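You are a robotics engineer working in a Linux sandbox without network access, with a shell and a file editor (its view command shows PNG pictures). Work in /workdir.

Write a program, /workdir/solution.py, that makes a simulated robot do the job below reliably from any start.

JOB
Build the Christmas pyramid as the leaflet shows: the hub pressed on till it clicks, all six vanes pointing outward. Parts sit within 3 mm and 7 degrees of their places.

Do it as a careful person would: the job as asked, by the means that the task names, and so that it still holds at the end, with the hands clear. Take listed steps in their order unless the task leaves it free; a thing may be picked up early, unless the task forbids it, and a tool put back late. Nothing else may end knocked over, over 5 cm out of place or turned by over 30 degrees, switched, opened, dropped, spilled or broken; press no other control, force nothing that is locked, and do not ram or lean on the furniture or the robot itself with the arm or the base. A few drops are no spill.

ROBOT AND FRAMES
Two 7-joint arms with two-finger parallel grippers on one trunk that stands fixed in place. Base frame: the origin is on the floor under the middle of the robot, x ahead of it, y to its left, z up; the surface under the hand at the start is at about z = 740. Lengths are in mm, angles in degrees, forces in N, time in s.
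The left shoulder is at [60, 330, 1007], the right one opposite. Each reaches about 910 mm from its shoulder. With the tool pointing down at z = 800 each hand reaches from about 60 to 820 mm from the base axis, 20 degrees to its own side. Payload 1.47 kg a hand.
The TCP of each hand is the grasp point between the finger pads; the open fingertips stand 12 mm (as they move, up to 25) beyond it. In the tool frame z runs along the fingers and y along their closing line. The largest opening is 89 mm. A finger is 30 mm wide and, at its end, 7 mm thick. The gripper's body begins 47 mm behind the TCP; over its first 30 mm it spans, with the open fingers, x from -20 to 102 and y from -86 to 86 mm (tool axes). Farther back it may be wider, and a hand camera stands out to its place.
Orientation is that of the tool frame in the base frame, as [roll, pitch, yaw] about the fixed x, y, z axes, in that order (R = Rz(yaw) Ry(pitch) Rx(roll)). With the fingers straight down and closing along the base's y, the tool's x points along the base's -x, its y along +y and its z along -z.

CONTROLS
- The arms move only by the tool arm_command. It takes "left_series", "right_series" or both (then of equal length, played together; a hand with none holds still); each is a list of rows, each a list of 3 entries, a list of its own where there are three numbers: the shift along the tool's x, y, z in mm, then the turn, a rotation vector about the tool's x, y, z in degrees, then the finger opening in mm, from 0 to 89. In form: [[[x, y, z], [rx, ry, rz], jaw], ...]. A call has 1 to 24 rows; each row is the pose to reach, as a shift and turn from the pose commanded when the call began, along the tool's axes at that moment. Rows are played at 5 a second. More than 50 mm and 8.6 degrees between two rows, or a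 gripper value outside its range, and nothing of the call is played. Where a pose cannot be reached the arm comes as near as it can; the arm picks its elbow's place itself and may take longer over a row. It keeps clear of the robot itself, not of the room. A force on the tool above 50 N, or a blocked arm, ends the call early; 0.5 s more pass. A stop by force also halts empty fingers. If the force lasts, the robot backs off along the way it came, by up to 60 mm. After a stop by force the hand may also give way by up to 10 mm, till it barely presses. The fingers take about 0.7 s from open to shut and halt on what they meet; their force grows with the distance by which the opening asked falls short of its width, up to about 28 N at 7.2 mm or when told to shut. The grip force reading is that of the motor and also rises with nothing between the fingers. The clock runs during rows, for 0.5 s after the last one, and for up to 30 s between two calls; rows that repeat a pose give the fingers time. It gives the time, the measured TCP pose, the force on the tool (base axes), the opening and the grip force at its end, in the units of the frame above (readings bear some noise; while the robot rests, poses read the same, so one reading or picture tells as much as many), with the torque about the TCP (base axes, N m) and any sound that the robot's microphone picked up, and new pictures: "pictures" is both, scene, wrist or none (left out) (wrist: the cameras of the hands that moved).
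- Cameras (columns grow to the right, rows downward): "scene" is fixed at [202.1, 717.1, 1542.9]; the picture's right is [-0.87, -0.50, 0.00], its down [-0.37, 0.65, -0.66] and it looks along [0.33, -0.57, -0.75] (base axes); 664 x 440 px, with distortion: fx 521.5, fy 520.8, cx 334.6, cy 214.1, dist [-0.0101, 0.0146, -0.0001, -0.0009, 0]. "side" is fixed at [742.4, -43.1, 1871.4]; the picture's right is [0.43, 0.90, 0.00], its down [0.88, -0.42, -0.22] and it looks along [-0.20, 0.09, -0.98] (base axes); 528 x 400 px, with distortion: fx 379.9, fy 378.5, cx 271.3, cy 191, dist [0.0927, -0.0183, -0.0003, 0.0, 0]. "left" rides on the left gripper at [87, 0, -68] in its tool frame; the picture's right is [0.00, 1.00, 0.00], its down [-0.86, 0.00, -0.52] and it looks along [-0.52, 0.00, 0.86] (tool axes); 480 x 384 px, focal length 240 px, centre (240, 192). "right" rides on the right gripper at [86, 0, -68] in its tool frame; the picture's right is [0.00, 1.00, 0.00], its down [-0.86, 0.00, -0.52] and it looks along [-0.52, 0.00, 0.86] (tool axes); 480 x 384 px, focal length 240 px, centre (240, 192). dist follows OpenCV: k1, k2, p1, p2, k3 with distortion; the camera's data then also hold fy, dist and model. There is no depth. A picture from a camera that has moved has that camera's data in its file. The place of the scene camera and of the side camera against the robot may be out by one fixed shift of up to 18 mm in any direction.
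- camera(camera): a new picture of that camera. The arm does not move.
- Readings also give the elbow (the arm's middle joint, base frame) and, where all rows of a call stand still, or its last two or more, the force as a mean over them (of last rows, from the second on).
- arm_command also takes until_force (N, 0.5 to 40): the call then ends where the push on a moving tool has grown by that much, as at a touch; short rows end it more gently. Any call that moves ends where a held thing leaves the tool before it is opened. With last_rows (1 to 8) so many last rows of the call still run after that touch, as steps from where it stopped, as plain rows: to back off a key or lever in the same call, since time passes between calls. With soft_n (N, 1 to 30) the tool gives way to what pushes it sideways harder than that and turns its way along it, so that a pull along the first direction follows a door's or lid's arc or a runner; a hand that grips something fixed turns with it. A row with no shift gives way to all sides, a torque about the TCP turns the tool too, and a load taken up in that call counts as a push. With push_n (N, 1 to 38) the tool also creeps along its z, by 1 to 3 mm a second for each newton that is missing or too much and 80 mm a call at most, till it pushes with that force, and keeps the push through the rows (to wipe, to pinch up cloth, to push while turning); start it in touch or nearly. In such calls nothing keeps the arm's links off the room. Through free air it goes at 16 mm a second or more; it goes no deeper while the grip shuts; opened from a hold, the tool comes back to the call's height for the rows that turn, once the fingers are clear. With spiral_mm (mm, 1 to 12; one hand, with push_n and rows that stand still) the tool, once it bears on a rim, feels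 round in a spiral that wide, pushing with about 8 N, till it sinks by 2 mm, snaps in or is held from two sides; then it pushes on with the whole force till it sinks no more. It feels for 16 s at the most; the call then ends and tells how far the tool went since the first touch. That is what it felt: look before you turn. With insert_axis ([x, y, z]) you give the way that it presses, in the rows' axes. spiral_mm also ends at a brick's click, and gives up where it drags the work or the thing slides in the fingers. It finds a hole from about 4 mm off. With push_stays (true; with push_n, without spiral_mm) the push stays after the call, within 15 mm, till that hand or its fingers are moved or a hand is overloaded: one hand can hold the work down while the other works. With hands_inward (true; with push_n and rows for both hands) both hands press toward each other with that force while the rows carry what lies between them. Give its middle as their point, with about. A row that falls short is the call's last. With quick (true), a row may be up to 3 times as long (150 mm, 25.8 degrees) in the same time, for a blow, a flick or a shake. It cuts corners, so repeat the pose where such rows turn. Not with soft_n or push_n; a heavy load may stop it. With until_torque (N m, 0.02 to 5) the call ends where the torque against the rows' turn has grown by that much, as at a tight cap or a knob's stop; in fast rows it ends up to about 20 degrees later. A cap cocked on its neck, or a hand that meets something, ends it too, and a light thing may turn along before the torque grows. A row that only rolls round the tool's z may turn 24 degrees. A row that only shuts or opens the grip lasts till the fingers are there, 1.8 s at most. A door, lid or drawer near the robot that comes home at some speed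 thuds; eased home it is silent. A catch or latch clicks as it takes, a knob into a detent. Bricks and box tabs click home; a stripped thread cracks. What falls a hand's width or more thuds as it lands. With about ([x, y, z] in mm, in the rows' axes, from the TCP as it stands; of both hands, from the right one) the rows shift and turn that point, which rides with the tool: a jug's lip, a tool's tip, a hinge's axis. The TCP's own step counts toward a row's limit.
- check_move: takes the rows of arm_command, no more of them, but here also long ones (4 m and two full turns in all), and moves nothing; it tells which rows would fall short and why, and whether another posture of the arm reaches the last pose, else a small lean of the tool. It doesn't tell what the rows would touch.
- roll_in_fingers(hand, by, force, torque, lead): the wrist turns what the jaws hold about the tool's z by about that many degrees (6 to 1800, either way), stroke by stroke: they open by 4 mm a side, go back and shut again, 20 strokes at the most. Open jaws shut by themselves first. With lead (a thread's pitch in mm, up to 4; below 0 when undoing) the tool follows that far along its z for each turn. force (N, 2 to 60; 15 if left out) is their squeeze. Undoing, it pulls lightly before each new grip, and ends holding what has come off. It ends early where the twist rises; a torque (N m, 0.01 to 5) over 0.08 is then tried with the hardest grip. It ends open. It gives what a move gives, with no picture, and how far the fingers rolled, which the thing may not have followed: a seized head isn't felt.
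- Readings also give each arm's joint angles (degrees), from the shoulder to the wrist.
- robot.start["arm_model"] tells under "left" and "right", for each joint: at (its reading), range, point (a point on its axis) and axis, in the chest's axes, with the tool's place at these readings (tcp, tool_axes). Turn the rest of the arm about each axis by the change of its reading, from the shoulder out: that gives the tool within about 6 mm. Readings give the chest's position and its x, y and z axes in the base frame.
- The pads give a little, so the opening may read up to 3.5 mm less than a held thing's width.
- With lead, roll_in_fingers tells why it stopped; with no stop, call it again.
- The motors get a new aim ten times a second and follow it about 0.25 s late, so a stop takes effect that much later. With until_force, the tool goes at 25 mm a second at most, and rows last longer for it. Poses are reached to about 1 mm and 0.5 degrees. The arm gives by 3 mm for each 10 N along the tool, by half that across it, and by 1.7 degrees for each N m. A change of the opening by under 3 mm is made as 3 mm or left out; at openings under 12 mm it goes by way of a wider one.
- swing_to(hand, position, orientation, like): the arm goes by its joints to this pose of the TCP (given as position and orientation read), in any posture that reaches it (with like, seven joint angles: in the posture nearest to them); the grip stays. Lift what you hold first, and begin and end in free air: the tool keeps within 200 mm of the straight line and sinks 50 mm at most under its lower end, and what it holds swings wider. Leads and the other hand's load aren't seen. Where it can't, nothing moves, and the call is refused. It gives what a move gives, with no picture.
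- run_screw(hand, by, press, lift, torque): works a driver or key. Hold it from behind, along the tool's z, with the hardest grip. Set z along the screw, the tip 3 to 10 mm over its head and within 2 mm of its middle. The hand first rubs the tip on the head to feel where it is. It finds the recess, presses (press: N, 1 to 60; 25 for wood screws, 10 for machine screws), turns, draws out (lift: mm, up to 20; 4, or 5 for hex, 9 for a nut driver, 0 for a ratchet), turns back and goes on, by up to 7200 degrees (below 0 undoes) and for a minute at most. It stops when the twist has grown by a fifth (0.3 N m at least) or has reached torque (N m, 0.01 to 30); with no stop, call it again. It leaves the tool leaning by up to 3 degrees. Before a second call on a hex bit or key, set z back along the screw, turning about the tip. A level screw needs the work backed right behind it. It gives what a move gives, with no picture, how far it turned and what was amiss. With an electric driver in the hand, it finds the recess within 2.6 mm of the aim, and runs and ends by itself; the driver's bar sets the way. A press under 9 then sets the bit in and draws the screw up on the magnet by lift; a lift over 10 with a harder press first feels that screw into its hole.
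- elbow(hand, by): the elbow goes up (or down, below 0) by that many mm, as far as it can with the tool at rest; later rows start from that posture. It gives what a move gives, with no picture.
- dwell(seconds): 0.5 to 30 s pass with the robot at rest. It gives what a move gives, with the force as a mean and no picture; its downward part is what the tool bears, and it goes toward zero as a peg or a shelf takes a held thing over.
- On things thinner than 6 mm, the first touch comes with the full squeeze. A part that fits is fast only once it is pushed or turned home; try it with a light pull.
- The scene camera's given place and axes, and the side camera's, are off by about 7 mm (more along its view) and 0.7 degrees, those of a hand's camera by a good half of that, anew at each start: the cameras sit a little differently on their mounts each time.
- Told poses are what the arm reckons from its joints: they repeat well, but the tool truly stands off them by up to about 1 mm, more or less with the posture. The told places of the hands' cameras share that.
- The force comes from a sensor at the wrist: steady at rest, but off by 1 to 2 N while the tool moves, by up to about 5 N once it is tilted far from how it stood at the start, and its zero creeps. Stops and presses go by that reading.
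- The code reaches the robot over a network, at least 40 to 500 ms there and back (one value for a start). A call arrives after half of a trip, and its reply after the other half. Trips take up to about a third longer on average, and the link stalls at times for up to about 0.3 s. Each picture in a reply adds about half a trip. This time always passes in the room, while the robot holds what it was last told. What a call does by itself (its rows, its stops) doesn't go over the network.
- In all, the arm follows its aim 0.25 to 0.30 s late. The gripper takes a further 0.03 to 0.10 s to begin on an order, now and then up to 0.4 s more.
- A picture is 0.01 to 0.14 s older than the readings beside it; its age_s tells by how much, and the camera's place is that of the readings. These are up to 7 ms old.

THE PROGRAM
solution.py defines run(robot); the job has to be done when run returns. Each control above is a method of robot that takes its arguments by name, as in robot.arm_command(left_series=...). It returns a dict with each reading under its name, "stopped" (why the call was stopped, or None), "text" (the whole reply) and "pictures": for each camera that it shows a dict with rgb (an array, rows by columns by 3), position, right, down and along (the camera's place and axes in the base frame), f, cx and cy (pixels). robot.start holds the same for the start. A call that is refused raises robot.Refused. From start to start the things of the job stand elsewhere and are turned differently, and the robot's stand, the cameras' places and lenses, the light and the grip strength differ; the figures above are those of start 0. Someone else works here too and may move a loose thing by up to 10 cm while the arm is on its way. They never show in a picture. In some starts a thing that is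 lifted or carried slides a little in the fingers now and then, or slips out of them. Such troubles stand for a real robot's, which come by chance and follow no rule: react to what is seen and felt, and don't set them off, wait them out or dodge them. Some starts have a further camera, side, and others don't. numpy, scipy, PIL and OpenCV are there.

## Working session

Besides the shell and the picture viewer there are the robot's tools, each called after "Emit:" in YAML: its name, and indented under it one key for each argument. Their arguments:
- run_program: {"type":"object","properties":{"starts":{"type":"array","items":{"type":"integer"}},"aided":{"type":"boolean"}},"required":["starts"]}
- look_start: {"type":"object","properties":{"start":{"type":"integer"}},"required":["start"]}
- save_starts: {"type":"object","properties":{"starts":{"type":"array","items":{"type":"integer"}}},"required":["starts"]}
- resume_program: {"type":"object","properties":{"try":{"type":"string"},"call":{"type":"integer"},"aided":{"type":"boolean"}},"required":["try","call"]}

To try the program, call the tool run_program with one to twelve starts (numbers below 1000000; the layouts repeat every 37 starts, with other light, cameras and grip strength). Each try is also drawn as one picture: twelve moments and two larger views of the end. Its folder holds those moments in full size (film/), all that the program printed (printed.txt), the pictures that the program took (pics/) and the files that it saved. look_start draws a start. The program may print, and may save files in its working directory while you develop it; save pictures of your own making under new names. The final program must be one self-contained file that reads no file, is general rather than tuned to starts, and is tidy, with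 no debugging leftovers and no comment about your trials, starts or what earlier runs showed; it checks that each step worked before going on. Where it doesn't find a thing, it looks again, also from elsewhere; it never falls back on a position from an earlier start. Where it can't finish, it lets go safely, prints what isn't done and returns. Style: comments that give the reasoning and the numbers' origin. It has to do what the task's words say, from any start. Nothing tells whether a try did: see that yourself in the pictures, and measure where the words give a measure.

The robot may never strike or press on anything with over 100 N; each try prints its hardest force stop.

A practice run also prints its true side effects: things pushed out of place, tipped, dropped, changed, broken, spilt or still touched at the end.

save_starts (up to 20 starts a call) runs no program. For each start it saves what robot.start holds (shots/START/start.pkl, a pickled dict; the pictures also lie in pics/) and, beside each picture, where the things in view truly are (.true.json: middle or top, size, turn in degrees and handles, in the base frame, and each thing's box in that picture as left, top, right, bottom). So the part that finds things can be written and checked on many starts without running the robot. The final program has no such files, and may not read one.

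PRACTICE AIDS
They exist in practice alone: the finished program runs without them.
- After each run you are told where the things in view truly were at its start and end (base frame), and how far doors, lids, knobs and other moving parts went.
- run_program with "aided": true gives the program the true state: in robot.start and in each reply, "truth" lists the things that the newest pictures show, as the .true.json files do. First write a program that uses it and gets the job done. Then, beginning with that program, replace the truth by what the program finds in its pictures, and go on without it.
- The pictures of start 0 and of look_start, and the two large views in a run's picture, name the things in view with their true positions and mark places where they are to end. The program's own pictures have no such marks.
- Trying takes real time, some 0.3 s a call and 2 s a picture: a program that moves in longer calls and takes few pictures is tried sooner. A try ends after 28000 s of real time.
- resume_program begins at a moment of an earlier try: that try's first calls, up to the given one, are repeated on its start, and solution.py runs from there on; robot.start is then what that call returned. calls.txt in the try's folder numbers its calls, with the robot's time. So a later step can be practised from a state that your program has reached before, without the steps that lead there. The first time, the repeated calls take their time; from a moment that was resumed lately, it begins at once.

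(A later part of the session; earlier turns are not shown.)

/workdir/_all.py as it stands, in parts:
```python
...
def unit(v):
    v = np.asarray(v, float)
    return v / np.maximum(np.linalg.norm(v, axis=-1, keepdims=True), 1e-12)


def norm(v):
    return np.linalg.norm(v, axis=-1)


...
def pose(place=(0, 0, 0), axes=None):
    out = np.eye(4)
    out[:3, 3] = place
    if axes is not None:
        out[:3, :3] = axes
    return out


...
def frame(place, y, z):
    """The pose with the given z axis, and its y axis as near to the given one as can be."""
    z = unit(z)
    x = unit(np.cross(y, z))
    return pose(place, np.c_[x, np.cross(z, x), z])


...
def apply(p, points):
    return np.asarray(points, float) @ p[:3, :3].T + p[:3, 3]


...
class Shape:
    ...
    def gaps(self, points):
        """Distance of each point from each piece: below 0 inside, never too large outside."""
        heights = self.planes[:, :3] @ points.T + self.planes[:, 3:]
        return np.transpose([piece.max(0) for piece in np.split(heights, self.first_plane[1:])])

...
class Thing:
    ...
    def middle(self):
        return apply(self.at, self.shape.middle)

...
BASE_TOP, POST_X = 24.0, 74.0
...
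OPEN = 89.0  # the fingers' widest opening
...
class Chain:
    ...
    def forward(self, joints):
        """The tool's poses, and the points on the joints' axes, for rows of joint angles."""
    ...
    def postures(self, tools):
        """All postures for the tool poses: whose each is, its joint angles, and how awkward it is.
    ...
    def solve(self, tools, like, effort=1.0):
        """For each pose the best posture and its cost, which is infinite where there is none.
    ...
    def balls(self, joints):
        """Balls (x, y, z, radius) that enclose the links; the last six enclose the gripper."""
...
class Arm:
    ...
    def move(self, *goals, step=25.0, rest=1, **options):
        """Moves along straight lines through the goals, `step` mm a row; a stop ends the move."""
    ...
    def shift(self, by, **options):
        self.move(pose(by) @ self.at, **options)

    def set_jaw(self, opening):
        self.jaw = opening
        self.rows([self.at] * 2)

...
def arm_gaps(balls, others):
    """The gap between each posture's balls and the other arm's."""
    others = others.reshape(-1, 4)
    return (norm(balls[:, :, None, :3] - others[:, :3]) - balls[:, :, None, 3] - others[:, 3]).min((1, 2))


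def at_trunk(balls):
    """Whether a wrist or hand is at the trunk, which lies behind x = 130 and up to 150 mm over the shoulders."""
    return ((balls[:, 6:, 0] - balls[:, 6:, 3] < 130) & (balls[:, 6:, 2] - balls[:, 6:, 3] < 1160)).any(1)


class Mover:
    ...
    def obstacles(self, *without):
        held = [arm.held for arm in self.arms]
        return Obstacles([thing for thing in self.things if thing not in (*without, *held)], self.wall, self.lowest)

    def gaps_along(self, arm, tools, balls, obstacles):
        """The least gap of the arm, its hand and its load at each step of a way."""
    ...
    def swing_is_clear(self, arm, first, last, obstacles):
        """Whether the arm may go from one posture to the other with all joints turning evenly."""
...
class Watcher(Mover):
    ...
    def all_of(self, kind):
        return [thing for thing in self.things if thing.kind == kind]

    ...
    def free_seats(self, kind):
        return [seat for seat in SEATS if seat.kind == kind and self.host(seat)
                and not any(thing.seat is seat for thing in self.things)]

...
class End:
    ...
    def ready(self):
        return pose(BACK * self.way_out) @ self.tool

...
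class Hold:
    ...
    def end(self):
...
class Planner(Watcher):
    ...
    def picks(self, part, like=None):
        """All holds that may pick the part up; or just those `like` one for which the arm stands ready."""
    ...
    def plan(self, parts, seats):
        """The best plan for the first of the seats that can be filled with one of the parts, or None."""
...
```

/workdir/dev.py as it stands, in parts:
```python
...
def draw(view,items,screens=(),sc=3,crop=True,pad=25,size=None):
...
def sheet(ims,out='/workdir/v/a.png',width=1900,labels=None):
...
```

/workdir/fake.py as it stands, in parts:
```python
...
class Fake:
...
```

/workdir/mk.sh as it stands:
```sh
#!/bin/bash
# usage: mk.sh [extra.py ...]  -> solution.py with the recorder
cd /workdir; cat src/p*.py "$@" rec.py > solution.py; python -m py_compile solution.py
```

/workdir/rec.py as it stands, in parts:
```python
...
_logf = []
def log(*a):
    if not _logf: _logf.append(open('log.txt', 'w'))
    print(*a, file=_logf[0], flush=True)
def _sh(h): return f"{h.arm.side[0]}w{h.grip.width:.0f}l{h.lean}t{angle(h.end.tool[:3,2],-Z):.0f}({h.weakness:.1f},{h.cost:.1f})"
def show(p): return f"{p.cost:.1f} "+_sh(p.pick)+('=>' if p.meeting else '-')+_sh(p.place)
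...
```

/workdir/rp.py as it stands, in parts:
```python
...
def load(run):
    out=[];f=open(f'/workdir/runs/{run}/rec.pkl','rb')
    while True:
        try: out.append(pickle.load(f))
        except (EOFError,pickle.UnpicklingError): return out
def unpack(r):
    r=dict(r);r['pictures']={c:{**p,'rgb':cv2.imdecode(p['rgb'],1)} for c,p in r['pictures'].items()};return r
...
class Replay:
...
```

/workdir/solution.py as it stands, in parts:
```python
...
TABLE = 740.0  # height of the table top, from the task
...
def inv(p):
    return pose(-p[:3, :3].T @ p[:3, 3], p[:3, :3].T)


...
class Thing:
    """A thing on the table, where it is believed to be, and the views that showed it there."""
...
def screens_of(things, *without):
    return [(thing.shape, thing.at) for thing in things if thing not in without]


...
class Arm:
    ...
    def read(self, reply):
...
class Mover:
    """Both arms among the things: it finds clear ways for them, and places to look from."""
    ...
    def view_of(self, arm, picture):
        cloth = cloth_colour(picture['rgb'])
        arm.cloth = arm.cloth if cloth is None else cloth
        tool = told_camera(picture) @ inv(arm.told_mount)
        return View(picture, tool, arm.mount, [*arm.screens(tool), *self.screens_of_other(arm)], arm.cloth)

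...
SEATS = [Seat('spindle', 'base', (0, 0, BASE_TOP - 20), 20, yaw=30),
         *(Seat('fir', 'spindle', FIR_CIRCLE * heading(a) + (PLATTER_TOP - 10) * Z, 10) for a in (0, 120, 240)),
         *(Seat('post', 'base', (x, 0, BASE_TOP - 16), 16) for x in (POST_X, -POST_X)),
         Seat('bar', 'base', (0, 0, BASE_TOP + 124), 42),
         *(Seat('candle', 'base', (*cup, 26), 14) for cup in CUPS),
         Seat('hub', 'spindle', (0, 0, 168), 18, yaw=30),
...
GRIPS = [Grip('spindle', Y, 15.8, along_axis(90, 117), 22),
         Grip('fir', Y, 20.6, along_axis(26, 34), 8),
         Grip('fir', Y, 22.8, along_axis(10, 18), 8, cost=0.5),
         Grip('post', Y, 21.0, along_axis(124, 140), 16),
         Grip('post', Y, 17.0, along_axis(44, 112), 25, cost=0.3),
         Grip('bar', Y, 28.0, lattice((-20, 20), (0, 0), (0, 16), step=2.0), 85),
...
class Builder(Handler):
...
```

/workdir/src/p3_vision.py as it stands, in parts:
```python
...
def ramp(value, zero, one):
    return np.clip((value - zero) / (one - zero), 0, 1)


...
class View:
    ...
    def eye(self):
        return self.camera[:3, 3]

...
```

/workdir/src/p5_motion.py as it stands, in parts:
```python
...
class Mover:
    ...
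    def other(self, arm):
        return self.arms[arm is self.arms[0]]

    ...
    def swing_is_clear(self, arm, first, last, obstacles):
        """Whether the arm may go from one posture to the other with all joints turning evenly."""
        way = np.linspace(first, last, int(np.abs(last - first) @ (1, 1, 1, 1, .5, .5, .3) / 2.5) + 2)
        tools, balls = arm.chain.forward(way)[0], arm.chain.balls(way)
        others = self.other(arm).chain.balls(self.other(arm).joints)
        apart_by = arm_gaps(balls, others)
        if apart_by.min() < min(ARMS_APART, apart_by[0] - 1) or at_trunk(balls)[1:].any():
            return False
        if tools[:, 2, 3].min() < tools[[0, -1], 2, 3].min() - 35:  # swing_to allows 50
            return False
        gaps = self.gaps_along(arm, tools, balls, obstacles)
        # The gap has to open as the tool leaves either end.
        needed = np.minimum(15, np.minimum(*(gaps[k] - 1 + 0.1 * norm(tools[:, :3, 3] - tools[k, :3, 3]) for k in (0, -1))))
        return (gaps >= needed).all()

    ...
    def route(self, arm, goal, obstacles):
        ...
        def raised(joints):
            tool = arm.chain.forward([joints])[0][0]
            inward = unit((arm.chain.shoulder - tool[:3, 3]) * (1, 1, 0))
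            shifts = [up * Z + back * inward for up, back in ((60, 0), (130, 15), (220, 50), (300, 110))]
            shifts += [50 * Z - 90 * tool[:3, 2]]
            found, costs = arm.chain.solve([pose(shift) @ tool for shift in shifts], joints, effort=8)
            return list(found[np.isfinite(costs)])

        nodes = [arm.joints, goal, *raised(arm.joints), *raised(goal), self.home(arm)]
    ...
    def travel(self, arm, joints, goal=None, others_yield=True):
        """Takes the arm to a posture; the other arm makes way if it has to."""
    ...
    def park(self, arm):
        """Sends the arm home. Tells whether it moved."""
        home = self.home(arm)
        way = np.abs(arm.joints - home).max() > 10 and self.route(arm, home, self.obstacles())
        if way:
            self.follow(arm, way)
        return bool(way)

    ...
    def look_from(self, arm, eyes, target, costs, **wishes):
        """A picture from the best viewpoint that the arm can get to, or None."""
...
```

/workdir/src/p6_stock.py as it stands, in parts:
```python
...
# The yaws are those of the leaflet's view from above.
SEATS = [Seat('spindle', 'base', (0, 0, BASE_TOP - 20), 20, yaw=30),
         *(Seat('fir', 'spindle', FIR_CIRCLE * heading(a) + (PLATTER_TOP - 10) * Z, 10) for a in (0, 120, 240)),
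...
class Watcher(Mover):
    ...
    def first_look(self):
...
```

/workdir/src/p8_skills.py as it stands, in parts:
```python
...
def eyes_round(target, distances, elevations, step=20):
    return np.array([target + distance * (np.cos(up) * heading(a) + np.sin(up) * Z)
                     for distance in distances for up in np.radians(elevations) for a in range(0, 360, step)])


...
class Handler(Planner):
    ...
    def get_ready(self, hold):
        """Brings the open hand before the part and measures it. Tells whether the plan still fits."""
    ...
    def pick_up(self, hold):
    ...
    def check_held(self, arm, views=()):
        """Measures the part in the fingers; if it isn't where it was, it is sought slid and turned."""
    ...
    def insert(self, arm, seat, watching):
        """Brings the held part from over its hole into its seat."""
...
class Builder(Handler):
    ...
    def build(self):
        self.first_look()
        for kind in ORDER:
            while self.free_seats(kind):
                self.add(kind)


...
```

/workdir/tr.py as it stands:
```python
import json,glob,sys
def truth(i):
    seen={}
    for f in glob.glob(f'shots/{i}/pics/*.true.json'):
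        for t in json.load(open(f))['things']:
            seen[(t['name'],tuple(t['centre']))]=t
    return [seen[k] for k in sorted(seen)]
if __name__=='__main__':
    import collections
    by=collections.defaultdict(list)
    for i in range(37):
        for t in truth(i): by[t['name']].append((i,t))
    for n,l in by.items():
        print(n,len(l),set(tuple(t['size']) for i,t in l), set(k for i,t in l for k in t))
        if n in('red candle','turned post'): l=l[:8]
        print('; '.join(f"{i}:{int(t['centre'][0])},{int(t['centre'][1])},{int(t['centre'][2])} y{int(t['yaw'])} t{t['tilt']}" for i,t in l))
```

```bash
cd /workdir; for r in 0 2 22; do echo == $r; cut -c1-190 runs/009_start$r/log.txt; done | sed 's/  */ /g'
```

```text
== 0
spindle t=45 call 33 cpu 20 1.0 lw16l30t30(0.1,0.1)-lw16l30t30(0.1,0.7) [617. 449. 834.] tilt 0
 confirm spindle merit 0.83 moved 0.8
 [0.91 0.91 0.68 0.68 0.69 0.68 0.67 0.92] unsure 0.37 [616.9 449.1 833.8] tilt 0.1
== 2
spindle t=47 call 33 cpu 21 1.1 lw16l-30t30(0.1,0.3)-lw16l-30t30(0.1,0.7) [641. 281. 833.] tilt 0
 confirm spindle merit 0.84 moved 2.5
 [0.91 0.9 0.66 0.66 0.64 0.64 0.66 0.9 ] unsure 0.41 [641.6 280.4 833.3] tilt 0.1
 confirm spindle merit 0.88 moved 0.4
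 [0.9 0.9 0.68 0.67 0.67 0.67 0.67 0.9 ] unsure 0.18 [641.8 280.7 833.3] tilt 0.1
 reach_in short 0.5 None [ 0.4 -0.3 -0.4]
 pinch width 16.0 of 15.8 [ 0.2 -0.2 -0.3]
 held merit 0.84 [ 0.4 0.6 0.4 0.4 -0.1 -0.2] width 16.0
 line_up [0.95 0.91] off [-2.96 -0.43 11.25] [-0.2 0.3 -0.2] unsure 0.16 0.09 slip [ 0.1 -0. -1. 0.1 0.1 0.1]
 line_up [0.93 0.91] off [-0.48 -1.08 -0.35] [-0.1 0.3 0.3] unsure 0.16 0.08 slip [ 0.6 0.2 0.4 -0.1 -0. -0. ]
 line_up [0.94 0.9 ] off [-0.24 0.45 0.81] [-0.1 0.4 -0.2] unsure 0.16 0.08 slip [-0.4 0.1 -0.2 0. 0. 0. ]
 lower to -1.5 got 2.2 stopped in row 17 (left hand): the force on the tool changed by as much as was asked; the commanded pose now lies on the row's line, as far along as the tool got [-0.
 seated merit 0.87 [-0.4 -0. 2.4] [-0. 0. -0.3]
fir t=114 call 66 cpu 26 2.2 lw21l-15t15(0.7,0.1)-lw21l-15t15(0.7,1.3) [ 357. -134. 769.] tilt 0
 confirm fir merit 0.84 moved 1.9
 [0.93] unsure 0.40 [ 356.6 -133.2 768.1] tilt 0.3
 confirm fir merit 0.72 moved 1.9
 [0.9] unsure 0.37 [ 355.9 -133.3 768.8] tilt 0.2
 reach_in short 0.7 None [ 0.1 -0.4 -0.4]
 pinch width 20.7 of 20.6 [-0. -0.1 -0.2]
 held merit 0.60 [ 2.6 0.9 -6.5 -0. 11.3 -0.6] width 20.7
 line_up [0.93 0.6 ] off [-0.97 -0.51 11.96] [ 0.1 0.5 -0. ] unsure 0.69 0.37 slip [ 0.5 0.1 -0.4 -0.5 0.6 0. ]
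 line_up [0.91 0.53] off [-0.11 -0.01 -0.16] [ 0.2 1.5 -0. ] unsure 0.65 0.40 slip [ 0.2 -0.1 -0.5 0.1 1.5 -0. ]
 lower to -1.5 got -1.5 None [ 0.1 0.1 -0.2] 
 seated merit 0.33 [-0.2 -0. -1.5] [ 0.2 -0.2 -0. ]
== 22
spindle t=62 call 33 cpu 20 1.0 lw16l-30t30(0.1,0.2)-lw16l-30t30(0.1,0.7) [547. 167. 839.] tilt 0
 confirm spindle merit 0.92 moved 0.7
 [0.92 0.92 0.72 0.72 0.7 0.7 0.7 0.92] unsure 0.27 [546.9 166.8 838.1] tilt 0.0
 confirm spindle merit 0.91 moved 0.6
 [0.93 0.92 0.72 0.73 0.71 0.7 0.71 0.92] unsure 0.17 [547.1 166.6 838.5] tilt 0.1
 reach_in short 0.4 None [0.2 0. 0.1]
 pinch width 15.9 of 15.8 [ 0. -0. 0.1]
 held merit 0.93 [ 0.5 -1. 0.6 -0.2 0. 0.1] width 15.9
 host [0.73] [-0.6 -0.9 -0.9 0. -0.1 0. ]
 line_up [0.89 0.94] off [-2.17 -0.29 11.1 ] [-0.2 0.1 0.4] unsure 0.11 0.08 slip [ 1. -0.5 -0.5 -0. 0.2 -0.1]
 line_up [0.88 0.94] off [0.25 0.39 0.48] [ 0.3 -0.2 -0.1] unsure 0.10 0.07 slip [-0. 0.1 -0.4 0. -0.1 -0. ]
 lower to -1.5 got 2.2 stopped in row 18 (left hand): the force on the tool changed by as much as was asked; the commanded pose now lies on the row's line, as far along as the tool got [-0.
 seated merit 0.94 [-0.1 0.1 2.6] [-0. 0.1 -0.1]
fir t=144 call 70 cpu 26 1.8 lw21l-30t30(0.7,0.2)-lw21l-30t30(0.7,1.0) [223. -66. 768.] tilt 0
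 confirm fir merit 0.79 moved 4.2
 [0.86] unsure 0.60 [222.7 -65.8 767.7] tilt 0.7
 confirm fir merit 0.71 moved 2.6
 [0.86] unsure 0.43 [224.6 -65.2 769.7] tilt 0.0
 reach_in short 0.6 None [-0.1 0.1 -0.1]
 pinch width 20.5 of 20.6 [-0. 0.2 0.1]
 held merit 0.67 [ 0.3 -1.1 -0.6 -0.1 -1.9 -0.5] width 20.5
 host [0.93] [-1.6 3.3 0.9 0.3 0.1 -0.1]
 line_up [0.96 0.66] off [ 1.35 2.39 11.91] [-0.2 0.4 0. ] unsure 0.48 0.14 slip [ 0.7 -0.4 -0.6 0.1 0.4 -0.3]
 line_up [0.95 0.6 ] off [-0.6 0.69 0.43] [-0. 0.9 -0. ] unsure 0.55 0.14 slip [ 0.3 0.4 0.4 -0. 1. 0.2]
 line_up [0.95 0.6 ] off [ 0.2 0.67 -0.47] [0. 0.2 0. ] unsure 0.56 0.14 slip [-0.2 -0.3 -0.3 -0.2 0.3 -0.1]
 line_up [0.95 0.59] off [0.64 0.92 0.39] [ 0.4 -0.5 -0. ] unsure 0.56 0.14 slip [ 0.2 0.2 0.3 0.1 -0.2 -0. ]
 lower to -1.5 got -1.2 None [-0.6 1.3 1.7] 
 seated merit 0.66 [-0.3 -0.4 -0.5] [-0.2 1.2 0. ]
fir t=220 call 117 cpu 31 2.1 rw21l15t15(0.7,0.2)-rw21l15t16(0.7,1.2) [271. 210. 769.] tilt 0
 confirm fir merit 0.80 moved 1.5
 [0.92] unsure 0.56 [271.5 208.8 770.3] tilt 0.6
 confirm fir merit 0.80 moved 1.8
 [0.94] unsure 0.56 [271.1 209. 769.9] tilt 1.4
 reach_in short 0.7 None [-0.1 -0.1 0.2]
 pinch width 20.8 of 20.6 [-0.1 -0.1 0.2]
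 held merit 0.78 [-1.1 0. -0.2 0.8 1.5 0.2] width 20.8
 line_up [0.89 0.62] off [-0.76 0.98 11.27] [-0.2 0.1 -0. ] unsure 1.31 0.16 slip [-0.2 0.4 -0.1 0.1 0.3 0.1]
 line_up [0.87 0.57] off [0.32 0.29 0.8 ] [-0.1 0.1 -0. ] unsure 1.32 0.15 slip [ 0.1 0.1 0. -0.1 -0. 0. ]
 lower to -1.5 got -1.3 None [-0.1 -0.2 0.7] 
 seated merit 0.46 [-0.7 -0.2 -1.6] [0.7 0.5 0. ]
fir t=291 call 153 cpu 37 2.0 lw21l-30t30(0.7,0.1)-lw21l-30t29(0.7,1.2) [393. 352. 769.] tilt 1
 confirm fir merit 0.85 moved 1.1
 [0.92] unsure 0.57 [393.9 352. 768.8] tilt 0.3
 confirm fir merit 0.79 moved 1.2
 [0.9] unsure 0.34 [393.4 352.3 769.5] tilt 0.1
 reach_in short 0.4 None [-0.2 1. 0. ]
 pinch width 20.8 of 20.6 [-0.3 1. 0.1]
 held merit 0.78 [ 0.5 -1.3 -1. -0.5 -3. -0.5] width 20.8
 host [0.91] [-1.7 0.6 -0.9 -1.4 -0.6 -1.7]
 line_up [0.93 0.75] off [ 1.67 0.58 10.98] [-0.1 0.2 -0. ] unsure 0.37 0.17 slip [ 0.2 1.1 -0.3 0.2 0.4 0.4]
 line_up [0.92 0.68] off [ 0.16 -0.33 -0.41] [-0. -0.4 0. ] unsure 0.46 0.19 slip [ 0.2 -0.1 0.2 -0.2 -0.4 -0.1]
 lower to -1.5 got -0.8 None [-0.2 0.8 2.1] 
 seated merit 0.71 [ 0.1 -0.5 -1.4] [-0. 2.1 -0. ]
post t=356 call 192 cpu 40 0.8 lw21l-15t15(0.0,0.1)-lw21l-15t15(0.0,0.6) [457. 109. 822.] tilt 0
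 confirm post merit 0.67 moved 2.9
 [0.72] unsure 0.57 [457.8 109.5 819.3] tilt 0.1
 confirm post merit 0.64 moved 1.1
 [0.7] unsure 0.45 [457.6 108.8 819.6] tilt 0.0
 reach_in short 0.7 None [0.5 0.4 0. ]
 pinch width 20.8 of 21.0 [0.4 0.5 0.2]
 held merit 0.69 [ 2. -0. -3. 0. -1. 0.] width 20.5
 host [0.78] [-1.4 0.2 -0.6 -0. -0. -0.3]
 line_up [0.88 0.7 ] off [ 1.61 -0.09 9.68] [0.1 1.3 0. ] unsure 0.20 0.15 slip [-2.6 -0.4 1.9 -0.1 1.3 -0.1]
 line_up [0.89 0.65] off [ 0.02 -0.44 0.43] [ 0. -1.2 0. ] unsure 0.27 0.13 slip [ 2.2 0.3 -1.3 -0. -1.2 0.1]
 lower to -1.5 got -0.3 None [-0.1 1. 2.7] 
 seated merit 0.75 [ 0.2 -0.1 -0.4] [ 0.1 -0. -0. ]
post t=418 call 229 cpu 43 1.0 lw21l15t15(0.0,0.2)-lw21l15t15(0.0,0.7) [459. 170. 822.] tilt 0
 confirm post merit 0.78 moved 1.5
 [0.78] unsure 0.49 [459.6 169.5 821.4] tilt 0.2
 confirm post merit 0.48 moved 1.6
```

```bash
cd /workdir; cat tune.py | head -50; python - <<'E'
s=open('rec.py').read()
s=s.replace("""    if not _logf: _logf.append(open('log.txt', 'w'))
    print(*a, file=_logf[0], flush=True)
""","""    if not _logf: _logf.extend([open('log.txt', 'w'), open('states.pkl', 'wb')])
    m = _M[-1]; n = getattr(m.robot, 'n', 0)
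    print(n, ' '.join(' '.join(str(x) for x in a).split()), file=_logf[0], flush=True)
    _pickle.dump(dict(n=n, label=str(a[0]), things=[(t.kind, t.at, SEATS.index(t.seat) if t.seat else None) for t in m.things], table=m.table,
                      arms=[(b.mount.at, b.joints, b.at, b.width, m.things.index(b.held) if b.held in m.things else None) for b in m.arms]), _logf[1]); _logf[1].flush()
_M = []
_init = Mover.__init__
def _i(s, robot): _init(s, robot); _M.append(s)
Mover.__init__ = _i
""")
open('rec.py','w').write(s)
E
cat > redo.py <<'E'
# replays a run with its own program and the present recorder, to get states.pkl
import sys,os,pickle
from rp import load,Replay,End
run=sys.argv[1];src=open(f'runs/{run}/solution.py').read().split('# ---- development recorder')[0]+open('rec.py').read().split('class Recorder')[0]
rb=Replay(load(run));rb.t=0;os.chdir('runs/'+run);g={};exec(compile(src,'old','exec'),g)
try: g['run'](rb)
except End as e: print(e)
E
cat >> rp.py <<'E'
def states(run):
    out=[];f=open(f'/workdir/runs/{run}/states.pkl','rb')
    while True:
        try: out.append(pickle.load(f))
        except (EOFError,pickle.UnpicklingError): return out
class Run:
    """m at a state; views by call number"""
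    def __init__(s,run):
        from fake import Fake
        s.rec=load(run);s.st=states(run);s.m=Builder(Fake(unpack(s.rec[0][2])));s.at(s.st[0]['n'])
    def at(s,n,k=-1):
        st=[x for x in s.st if x['n']<=n];st=[x for x in st if x['n']==st[-1]['n']][k];m=s.m;m.things=[]
        for kind,at,seat in st['things']: m.things.append(Thing(kind,at));m.things[-1].seat=None if seat is None else SEATS[seat]
        m.table=st['table'];m.lowest=TABLE;m.wall=m.table[1,0]-10
        for a,(mo,j,at,w,h) in zip(m.arms,st['arms']):
            a.mount.at=mo;a.joints=j;a.at=at;a.width=w;a.held=None if h is None else m.things[h]
            if a.held: a.in_hand=inv(at)@a.held.at;a.grip=min((g for g in GRIPS if g.kind==a.held.kind),key=lambda g:abs(g.width-w))
        return m
    def view(s,n):
        name,k,r,_=s.rec[n];m=s.m;keep=[(a.at,a.joints,a.width,a.held) for a in m.arms]
        prev=next(x[2] for x in s.rec[n::-1] if not isinstance(x[2],str) and 'left_position' in x[2])
        for a in m.arms: a.held=None;a.read(prev)
        a=m.arms[k['camera']=='right'];v=m.view_of(a,unpack(r)['pictures'][a.side])
        for a,x in zip(m.arms,keep): a.at,a.joints,a.width,a.held=x
        return v
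    def last(s,n):
        """the pictures just before call n (inclusive)"""
        out=[]
        while s.rec[n][0] in('camera','dwell'): out=[n]*(s.rec[n][0]=='camera')+out;n-=1
        return out
    def show(s,ns,kinds=None,size=300,pad=25):
        ims=[];labels=[]
        for n in ns:
            m=s.at(n);T=[a.held for a in m.arms if a.held] if kinds is None else [t for t in m.things if t.kind in kinds]
            for c in s.last(n):
                v=s.view(c);ims.append(draw(v,[(t.shape,t.at) for t in T],screens_of(m.things,*T),size=size,pad=pad));labels.append(c)
        return ims,labels
E
export OMP_NUM_THREADS=1 OPENBLAS_NUM_THREADS=1; (python redo.py 009_start2; python redo.py 009_start0 )& python redo.py 009_start22; wait; cut -c1-40 runs/009_start22/log.txt | grep -E "line_up|held|seated" | awk '{printf "%s %s, ", $1,$2}'
```

```text
from dev import *
def tune(make,par,data,iters=5,sig=1.0,reach=2.5,fixed=()):
    """make(par,view)->Shape ; data: list of (views, Body)"""
    names=[k for k in par if k not in fixed];p0=dict(par);par=dict(par)
    for it in range(iters):
        cache={}
        def sh(k,v):
            key=(k,getattr(v,'w',0))
            if key not in cache:
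                q=dict(par)
                if k: q[k]+=.15
                cache[key]=make(q,v)
            return cache[key]
        n=len(names);H=np.zeros((n,n));g=np.zeros(n);allr=[]
        for views,b in data:
            b.shape_in=lambda v:sh(None,v)
            fit(views,[b],reaches=(6,4,3,2) if it==0 else (3,2),slack=getattr(b,'slack',.05))
            J=[];r=[];W=[]
            for vi,v in enumerate(views):
                pts,nr,c,w=outline(v,sh(None,v),b.at,v.screens,3)
                if not len(pts): continue
                uv,depth=v.project(apply(b.at,pts));pl,wo=find_edges(v,uv,nr,c,3)
                tr=wo/(1+(pl/1.)**2)**2;k=tr.argmax(1);e=np.arange(len(k));pl=pl[e,k];tr=np.minimum(tr[e,k],1)
                pull=np.c_[nr*v.f,-(nr*(uv-v.centre)).sum(1)]/depth[:,None]@v.camera[:3,:3].T;loc=pull@b.at[:3,:3]
                cols=[]
                for nm in names:
                    q,n2,c2,_=outline(v,sh(nm,v),b.at,[],1);u2=v.project(apply(b.at,q))[0]
                    d,i=cKDTree(np.c_[u2,n2*6]).query(np.c_[uv,nr*6]);cols.append(np.where(d<2,((u2[i]-uv)*n2[i]).sum(1)/.15,0))
                S=np.zeros((len(pts),3*len(views)));S[:,3*vi:3*vi+3]=pull
                J.append(np.c_[np.array(cols).T,loc,np.radians(np.cross(pts-b.pivot,loc)),S]);r.append(pl);W.append(w*tr/.5**2)
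            J,r,W=map(np.concatenate,(J,r,W));allr.append(np.abs(r[W>.5]))
            A=(J.T*W)@J;bb=(J.T*W)@r
            A[n:,n:]+=np.diag(np.r_[b.doubt,[getattr(b,'slack',.05)]*(3*len(views))]**-2.);bb[n:n+6]-=b.strayed()/b.doubt**2
            K=A[:n,n:]@np.linalg.inv(A[n:,n:]);H+=A[:n,:n]-K@A[n:,:n];g+=bb[:n]-K@bb[n:]
        H+=np.eye(n)/sig**2;g-=np.array([par[k]-p0[k] for k in names])/sig**2
        d=np.linalg.solve(H,g)
        for k,x in zip(names,d): par[k]+=x
    sd=np.sqrt(np.diag(np.linalg.inv(H)))
    print('mad',np.median(np.concatenate(allr)).round(3),' '.join(f'{k}={par[k]:.2f}±{s:.2f}' for k,s in zip(names,sd)))
    return par
a fir is not in its seat
a post is not where it was
the left arm finds no clear way
49 held, 57 line_up, 62 line_up, 70 seated, 85 held, 94 line_up, 99 line_up, 104 line_up, 109 line_up, 117 seated, 134 held, 142 line_up, 146 line_up, 153 seated, 167 held, 179 line_up, 184 line_up, 192 seated, 207 held, 216 line_up, 221 line_up, 229 seated, 
```

```bash
cd /workdir; cat > /tmp/s.py <<'E'
import sys;sys.path.insert(0,'/workdir')
from rp import *
R=Run('009_start22');ims=[];L=[]
for ns,k in (([85,104,179],None),([117,192],['fir']),([207,221],None),([229],['post']),([238],['post'])):
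    a,b=R.show(ns,k,size=330,pad=15);ims+=a;L+=b
sheet(ims,labels=L,width=1500)
E
python /tmp/s.py
```

```text
(no output)
```

View /workdir/v/a.png

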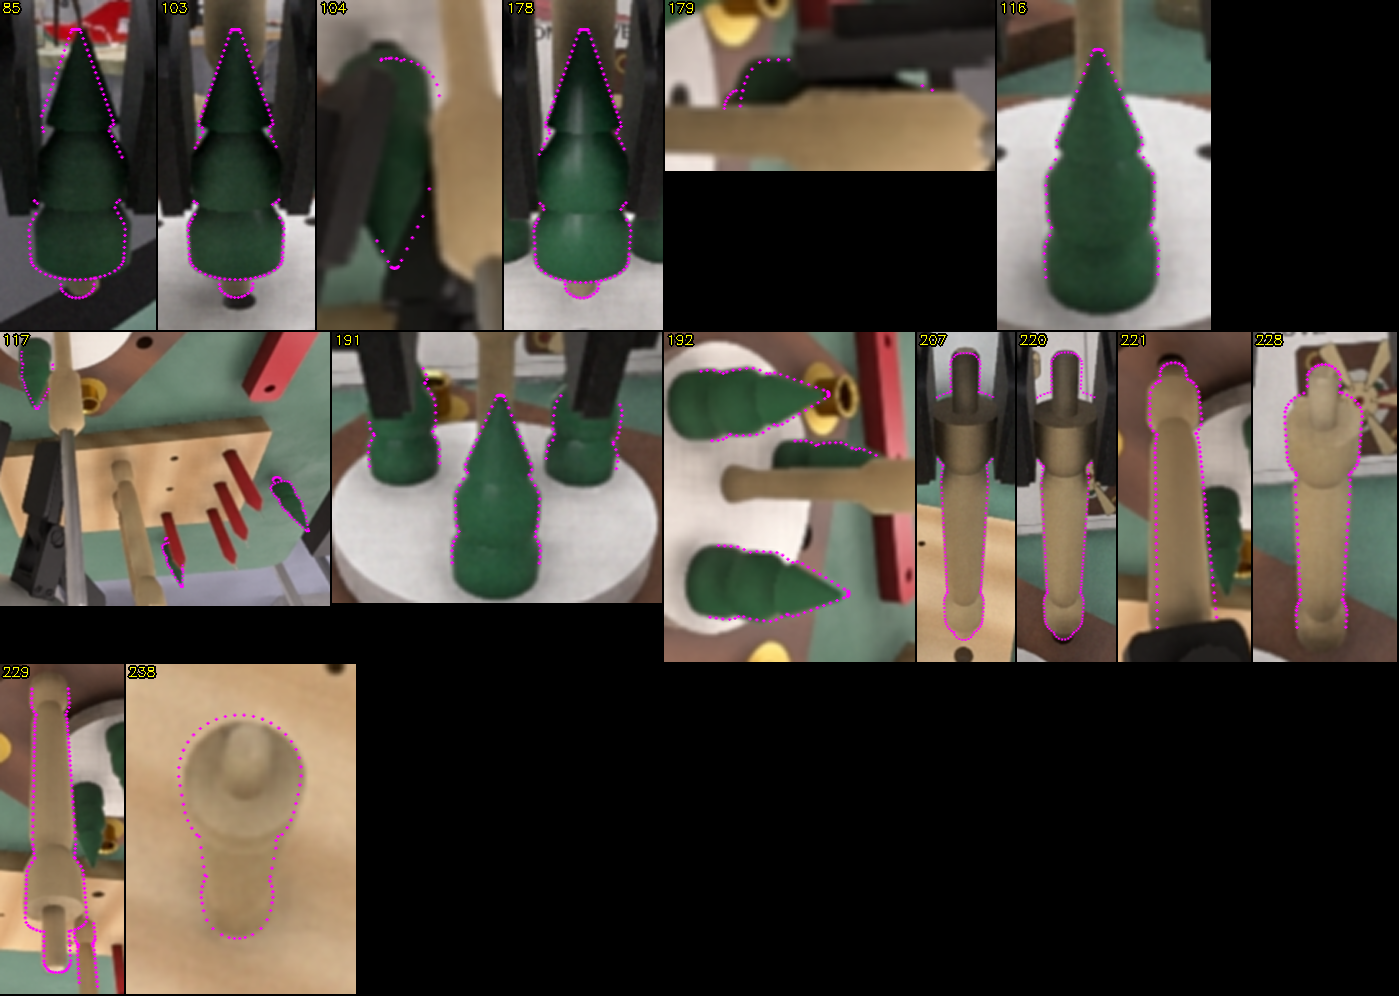

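```bash
cd /workdir; cat > /tmp/s.py <<'E'
import sys;sys.path.insert(0,'/workdir')
from rp import *
R=Run('009_start0');m=R.at(99);print([(x[0],x[1].get('hand')) for x in R.rec[33:]])
sp=m.all_of('spindle')[0];p=m.plan([sp],m.free_seats('spindle'));a=p.pick.arm;e=p.pick.end;O=m.obstacles()
print(a.joints,e.postures[1],a.at[:3,3],e.ready[:3,3],a.width)
for j in (a.joints,e.postures[1]):
    T=a.chain.forward([j])[0];print(m.gaps_along(a,T,a.chain.balls(j),O),T[0,:3,3])
T=e.ready
for sh in (60*Z,130*Z,50*Z-90*T[:3,2]):
    j=a.chain.solve(pose(sh)@T,e.postures[1],8)[0][0];way=np.linspace(j,e.postures[1],12);print(m.swing_is_clear(a,j,e.postures[1],O),m.gaps_along(a,a.chain.forward(way)[0],a.chain.balls(way),O).round(1))
E
python /tmp/s.py
```

```text
[('camera', None), ('arm_command', None), ('swing_to', 'left'), ('swing_to', 'left'), ('dwell', None), ('camera', None), ('swing_to', 'right')]
[   8.    38.5   -3.6   68.1  -23.7   91.5 -129.7] [ -22.24   48.46   -1.7    58.01   21.05   96.27 -140.  ] [642.3 379.4 946.2] [631.28 480.15 896.66] 27.5
[28.] [642.36 379.95 946.63]
[11.13] [631.28 480.14 896.66]
False [17.4 14.  11.5  9.9  9.6  9.5  9.5  9.6  9.9 10.2 10.7 11.1]
True [11.1 11.1 11.1 11.1 11.1 11.1 11.1 11.1 11.1 11.1 11.1 11.1]
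True [11.1 11.1 11.1 11.1 11.1 11.1 11.1 11.1 11.1 11.1 11.1 11.1]
```

```bash
cd /workdir; cat >> rp.py <<'E'
def log(*a): pass
def show(p): return ''
_time=time
def frames(run,stop=None):
    """replays with the present code; returns locals of each frame at the first exception"""
    rb=Replay(load(run),stop);rb.t=0;m=Builder(rb)
    try: m.build()
    except BaseException as e:
        print(repr(e));tb=e.__traceback__;out={}
        while tb: out[tb.tb_frame.f_code.co_name]=dict(tb.tb_frame.f_locals);tb=tb.tb_next
        return m,out
E
sed -i 's/^def log(\*a): pass$//; s/^def show(p): return ..$//; s/^_time=time$//' rp.py; cat >> dev.py <<'E'
def log(*a):
    if VERBOSE: print(*a)
VERBOSE=[]
def show(p): return ''
_time=time
E
cat > /tmp/s.py <<'E'
import sys;sys.path.insert(0,'/workdir')
from rp import *
m,F=frames('009_start0');a=F['travel']['arm'];q=F['travel']['joints'];T=F['travel']['goal'];O=m.obstacles()
print(a.joints,q,T)
for j in (a.joints,q):
    T=a.chain.forward([j])[0];print(m.gaps_along(a,T,a.chain.balls(j),O),T[0,:3,3],at_trunk(a.chain.balls(j)))
T=T[0]
for sh in (60*Z,130*Z,50*Z-90*T[:3,2]):
    j=a.chain.solve(pose(sh)@T,q,8)[0][0];way=np.linspace(j,q,12);print(j,m.swing_is_clear(a,j,q,O),m.swing_is_clear(a,a.joints,j,O),m.gaps_along(a,a.chain.forward(way)[0],a.chain.balls(way),O).round(1))
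E
python /tmp/s.py
```

```text
Mishap('the left arm finds no clear way')
[   8.    38.5   -3.6   68.1  -23.7   91.5 -129.7] [ -22.24   48.46   -1.7    58.01   21.05   96.27 -140.  ] [[ -0.36  -0.91  -0.2  631.28]
 [ -0.79   0.41  -0.46 480.15]
 [  0.5   -0.    -0.87 896.66]
 [  0.     0.     0.     1.  ]]
[28.] [642.36 379.95 946.63] [False]
[10.93] [631.28 480.14 896.66] [False]
[ -25.78   48.8     4.98   48.1    17.21  104.77 -135.  ] False False [17.5 13.7 11.2  9.9  9.4  9.4  9.3  9.3  9.5  9.9 10.3 10.9]
[ -22.24   48.46   -1.7    58.01   21.05   96.27 -140.  ] True False [10.9 10.9 10.9 10.9 10.9 10.9 10.9 10.9 10.9 10.9 10.9 10.9]
[ -22.24   48.46   -1.7    58.01   21.05   96.27 -140.  ] True False [10.9 10.9 10.9 10.9 10.9 10.9 10.9 10.9 10.9 10.9 10.9 10.9]
```

```bash
cd /workdir; python - <<'E'
s=open('src/p5_motion.py').read()
s=s.replace("np.minimum(15, np.minimum(*(gaps[k] - 1 + 0.1 * norm(","np.minimum(15, np.minimum(*(gaps[k] - 2.5 + 0.08 * norm(")
s=s.replace("""            shifts += [50 * Z - 90 * tool[:3, 2]]
            found, costs = arm.chain.solve([pose(shift) @ tool for shift in shifts], joints, effort=8)
            return list(found[np.isfinite(costs)])
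""","""            shifts += [-70 * tool[:3, 2], 50 * Z - 110 * tool[:3, 2]]
            found, costs = arm.chain.solve([pose(shift) @ tool for shift in shifts], joints, effort=8)
            # Where the arm is stretched too far to go straight up, it can still be lifted at the shoulder.
            lifted = joints - np.outer((9, 20), np.eye(7)[1])
            return [*found[np.isfinite(costs)], *lifted[lifted[:, 1] > arm.chain.low[1]]]
""")
open('src/p5_motion.py','w').write(s)
s=open('src/p6_stock.py').read()
s=s.replace("(0, 0, BASE_TOP - 20), 20, yaw=30)","(0, 0, BASE_TOP - 18), 18, yaw=30)")
open('src/p6_stock.py','w').write(s)
E
cat > x_orbit.py <<'E'
def run(robot):
    m=Builder(robot);m.first_look()
    for kind in ('fir','candle','post','hub'):
        part=min((t for t in m.all_of(kind) if t.tilt<5),key=lambda t:t.middle[0])
        hs=sorted((h for h in m.picks(part) if abs(h.lean)<=30),key=lambda h:h.weakness+h.least+(h.grasp[2,3]<{'fir':45,'candle':72,'post':150,'hub':25}[kind]))
        h=next(h for h in hs if h.end);a=h.arm;b=m.other(a)
        m.shows=lambda *a:True
        m.get_ready(h);m.pick_up(h);back=a.at.copy();q=a.joints.copy();down=pose(-h.end.rise*Z)@back
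        T=frame((450,0,1150),X*np.sign(a.chain.shoulder[1]),(0,-0.3*np.sign(a.chain.shoulder[1]),-1))
        m.park(b);m.travel(a,a.chain.solve(T,a.joints)[0][0],T);m.check_held(a);b.set_jaw(OPEN)
        L=part.shape.points[:,2].max();used=[]
        for z,el in((.4,0),(.1,-15),(.4,15),(.2,-30),(.7,10),(.3,0)):
            c=apply(part.at,(0,0,z*L));eyes=eyes_round(c,(95+.3*L,125+.3*L,170+.3*L),(el-8,el,el+8),10)
            costs=norm(eyes-c)/40+sum((2*ramp(np.degrees(np.arccos(np.clip(unit(eyes-c)@u,-1,1))),30,0) for u in used),0)
            v=m.look_from(b,eyes,c,costs,sights=apply(part.at,np.outer((2,.3*L),Z)))
            if v: used.append(unit(v.eye-c));log('orbit',kind,np.round(v.eye-c))
        m.park(b);m.travel(a,q,back);a.move(pose(20*Z)@down);a.move(down,step=2,until_force=5);a.set_jaw(h.grip.opening);a.held=None;a.shift(60*h.end.way_out)
E
./mk.sh x_orbit.py
```

```text
(no output)
```

Emit:
run_program:
  starts: [22,2]

```text
start 22: the program crashed; ended at 128 s after 59 calls; force stops 0; side effects: pyramid tree is still touched; picture: runs/010_start22/film.png
truly, at the start (base frame, mm): pyramid base middle [491.0, -101.0, 760.0], turned 140.0 degrees; platter spindle middle [546.0, 166.0, 838.0], turned -92.0 degrees; little fir middle [271.0, 209.0, 770.0], turned 22.0 degrees; little fir middle [224.0, -66.0, 770.0], turned -60.0 degrees; little fir middle [394.0, 351.0, 770.0], turned 9.0 degrees; turned post middle [459.0, 169.0, 822.0], turned -92.0 degrees; turned post middle [457.0, 109.0, 822.0], turned -92.0 degrees; red bridge bar middle [311.0, -47.0, 748.0], turned -100.0 degrees; red candle middle [351.0, 232.0, 781.0], turned -92.0 degrees; red candle middle [349.0, 172.0, 781.0], turned -92.0 degrees; red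 candle middle [347.0, 112.0, 781.0], turned -92.0 degrees; red candle middle [406.0, 230.0, 781.0], turned -92.0 degrees; wooden vane middle [703.0, -366.0, 749.0], turned -29.0 degrees; wooden vane middle [266.0, -384.0, 749.0], turned -51.0 degrees; wooden vane middle [533.0, -307.0, 768.0], turned -90.0 degrees; wooden vane middle [403.0, -437.0, 768.0], turned -90.0 degrees
truly, at the end (base frame, mm): pyramid base middle [491.0, -101.0, 760.0], turned 140.0 degrees; platter spindle middle [546.0, 166.0, 838.0], turned -92.0 degrees; little fir middle [271.0, 209.0, 770.0], turned 22.0 degrees; little fir middle [450.0, -3.0, 1134.0], turned -88.0 degrees; little fir middle [394.0, 351.0, 770.0], turned 9.0 degrees; turned post middle [459.0, 169.0, 822.0], turned -92.0 degrees; turned post middle [457.0, 109.0, 822.0], turned -92.0 degrees; red bridge bar middle [311.0, -47.0, 748.0], turned -100.0 degrees; red candle middle [351.0, 232.0, 781.0], turned -92.0 degrees; red candle middle [349.0, 172.0, 781.0], turned -92.0 degrees; red candle middle [347.0, 112.0, 781.0], turned -92.0 degrees; red candle middle [406.0, 230.0, 781.0], turned -92.0 degrees; wooden vane middle [703.0, -366.0, 749.0], turned -29.0 degrees; wooden vane middle [266.0, -384.0, 749.0], turned -51.0 degrees; wooden vane middle [533.0, -307.0, 768.0], turned -90.0 degrees; wooden vane middle [403.0, -437.0, 768.0], turned -90.0 degrees
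Traceback (most recent call last):
  File "solution.py", line 1254, in follow
    arm.swing(step, goal if (leg, k) == (len(way) - 1, parts - 1) else None)
    ~~~~~~~~~^^^^^^^^^^^^^^^^^^^^^^^^^^^^^^^^^^^^^^^^^^^^^^^^^^^^^^^^^^^^^^^
  File "solution.py", line 1074, in swing
    self.read(self.robot.swing_to(
              ~~~~~~~~~~~~~~~~~~~^
  File "solution.py", line 2281, in call
    try: r = getattr(s.r, name)(**k)
             ~~~~~~~~~~~~~~~~~~^^^^^
Refused: it found no way there; nothing moved

The above exception was the direct cause of the following exception:

Traceback (most recent call last):
  File "solution.py", line 2288, in run
    _run(Recorder(robot))
    ~~~~^^^^^^^^^^^^^^^^^
  File "solution.py", line 2248, in run
    v=m.look_from(b,eyes,c,costs,sights=apply(part.at,np.outer((2,.3*L),Z)))
  File "solution.py", line 1325, in look_from
    self.follow(arm, way, tool)
    ~~~~~~~~~~~^^^^^^^^^^^^^^^^
  File "solution.py", line 1256, in follow
    raise Mishap(f'the {arm.side} arm would not swing: {refusal}') from refusal
<run_path>.Mishap: the right arm would not swing: it found no way there; nothing moved

start 2: the program crashed; ended at 93 s after 56 calls; force stops 0; side effects: pyramid tree is still touched; picture: runs/010_start2/film.png
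truly, at the start (base frame, mm): pyramid base middle [538.0, -6.0, 760.0], turned 158.0 degrees; platter spindle middle [644.0, 280.0, 833.0], turned 78.0 degrees; little fir middle [357.0, -134.0, 770.0], turned -145.0 degrees; little fir middle [347.0, 374.0, 770.0], turned -14.0 degrees; little fir middle [710.0, 190.0, 770.0], turned -10.0 degrees; turned post middle [483.0, 236.0, 822.0], turned -95.0 degrees; turned post middle [478.0, 176.0, 822.0], turned -95.0 degrees; red bridge bar middle [328.0, 32.0, 748.0], turned -64.0 degrees; red candle middle [379.0, 305.0, 781.0], turned -95.0 degrees; red candle middle [374.0, 245.0, 781.0], turned -95.0 degrees; red candle middle [368.0, 185.0, 781.0], turned -95.0 degrees; red candle middle [434.0, 300.0, 781.0], turned -95.0 degrees; wooden vane middle [453.0, -257.0, 768.0], turned -90.0 degrees; wooden vane middle [676.0, -417.0, 749.0], turned -171.0 degrees; wooden vane middle [583.0, -257.0, 768.0], turned -90.0 degrees; wooden vane middle [347.0, -404.0, 749.0], turned -136.0 degrees
truly, at the end (base frame, mm): pyramid base middle [538.0, -6.0, 760.0], turned 158.0 degrees; platter spindle middle [644.0, 280.0, 833.0], turned 78.0 degrees; little fir middle [357.0, -134.0, 770.0], turned -145.0 degrees; little fir middle [450.0, 5.0, 1130.0], turned 57.0 degrees; little fir middle [710.0, 190.0, 770.0], turned -10.0 degrees; turned post middle [483.0, 236.0, 822.0], turned -95.0 degrees; turned post middle [478.0, 176.0, 822.0], turned -95.0 degrees; red bridge bar middle [328.0, 32.0, 748.0], turned -64.0 degrees; red candle middle [379.0, 305.0, 781.0], turned -95.0 degrees; red candle middle [374.0, 245.0, 781.0], turned -95.0 degrees; red candle middle [368.0, 185.0, 781.0], turned -95.0 degrees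; red candle middle [434.0, 300.0, 781.0], turned -95.0 degrees; wooden vane middle [453.0, -257.0, 768.0], turned -90.0 degrees; wooden vane middle [676.0, -417.0, 749.0], turned -171.0 degrees; wooden vane middle [583.0, -257.0, 768.0], turned -90.0 degrees; wooden vane middle [347.0, -404.0, 749.0], turned -136.0 degrees
Traceback (most recent call last):
  File "solution.py", line 1254, in follow
    arm.swing(step, goal if (leg, k) == (len(way) - 1, parts - 1) else None)
    ~~~~~~~~~^^^^^^^^^^^^^^^^^^^^^^^^^^^^^^^^^^^^^^^^^^^^^^^^^^^^^^^^^^^^^^^
  File "solution.py", line 1074, in swing
    self.read(self.robot.swing_to(
              ~~~~~~~~~~~~~~~~~~~^
  File "solution.py", line 2281, in call
    try: r = getattr(s.r, name)(**k)
             ~~~~~~~~~~~~~~~~~~^^^^^
Refused: it found no way there; nothing moved

The above exception was the direct cause of the following exception:

Traceback (most recent call last):
  File "solution.py", line 2288, in run
    _run(Recorder(robot))
    ~~~~^^^^^^^^^^^^^^^^^
  File "solution.py", line 2248, in run
    v=m.look_from(b,eyes,c,costs,sights=apply(part.at,np.outer((2,.3*L),Z)))
  File "solution.py", line 1325, in look_from
    self.follow(arm, way, tool)
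    ~~~~~~~~~~~^^^^^^^^^^^^^^^^
  File "solution.py", line 1256, in follow
    raise Mishap(f'the {arm.side} arm would not swing: {refusal}') from refusal
<run_path>.Mishap: the right arm would not swing: it found no way there; nothing moved
```

```bash
cd /workdir; cat > /tmp/s.py <<'E'
import sys;sys.path.insert(0,'/workdir')
from rp import *
for run in ('010_start22','010_start2'):
    R=Run(run);m=R.m;n=len(R.rec)-1;k=R.rec[n][1];prev=next(x[2] for x in R.rec[n::-1] if not isinstance(x[2],str) and 'left_position' in x[2])
    for a in m.arms: a.held=None;a.read(prev)
    a=m.arms[k['hand']=='right'];way=np.linspace(a.joints,k['like'],20);T=a.chain.forward(way)[0];B=a.chain.balls(way)
    print(a.joints,np.round(k['like']),'\n',T[::3,:3,3].round().tolist(),'\n',arm_gaps(B,m.other(a).chain.balls(m.other(a).joints)).round(), B[-1,[2,7]].round())
    print(R.rec[0][2]['arm_model']['right']['range'])
E
python /tmp/s.py
```

```text
[ -9.9  30.3  -0.1 101.9  77.3 123.1 -35. ] [ -7.  17.   7. 141. 104. 118. -45.] 
 [[505.0, -163.0, 1068.0], [497.0, -147.0, 1072.0], [487.0, -133.0, 1075.0], [478.0, -121.0, 1075.0], [467.0, -110.0, 1074.0], [456.0, -100.0, 1070.0], [443.0, -92.0, 1064.0]] 
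 [99. 93. 87. 81. 76. 71. 66. 62. 57. 53. 50. 46. 43. 41. 39. 37. 36. 35. 35. 36.] [[ 196. -341. 1272.   70.]
 [ 397. -332.  984.   66.]]
[[-175.0, 175.0], [-116.0, 118.0], [-175.0, 175.0], [-3.0, 181.0], [-175.0, 175.0], [-95.0, 178.0], [-175.0, 175.0]]
[-15.9  -5.1   7.1 120.6  47.1  97.2 -47.4] [-16.  38.  23. 119.  91. 118. -90.] 
 [[419.0, -197.0, 1048.0], [418.0, -161.0, 1040.0], [419.0, -130.0, 1037.0], [423.0, -105.0, 1037.0], [430.0, -85.0, 1040.0], [442.0, -71.0, 1043.0], [457.0, -64.0, 1044.0]] 
 [126. 119. 112. 104.  96.  89.  82.  75.  69.  63.  58.  53.  48.  44.  41.  38.  35.  34.  34.  34.] [[ 276. -371. 1207.   70.]
 [ 487. -297.  936.   66.]]
[[-175.0, 175.0], [-116.0, 118.0], [-175.0, 175.0], [-3.0, 181.0], [-175.0, 175.0], [-95.0, 178.0], [-175.0, 175.0]]
```

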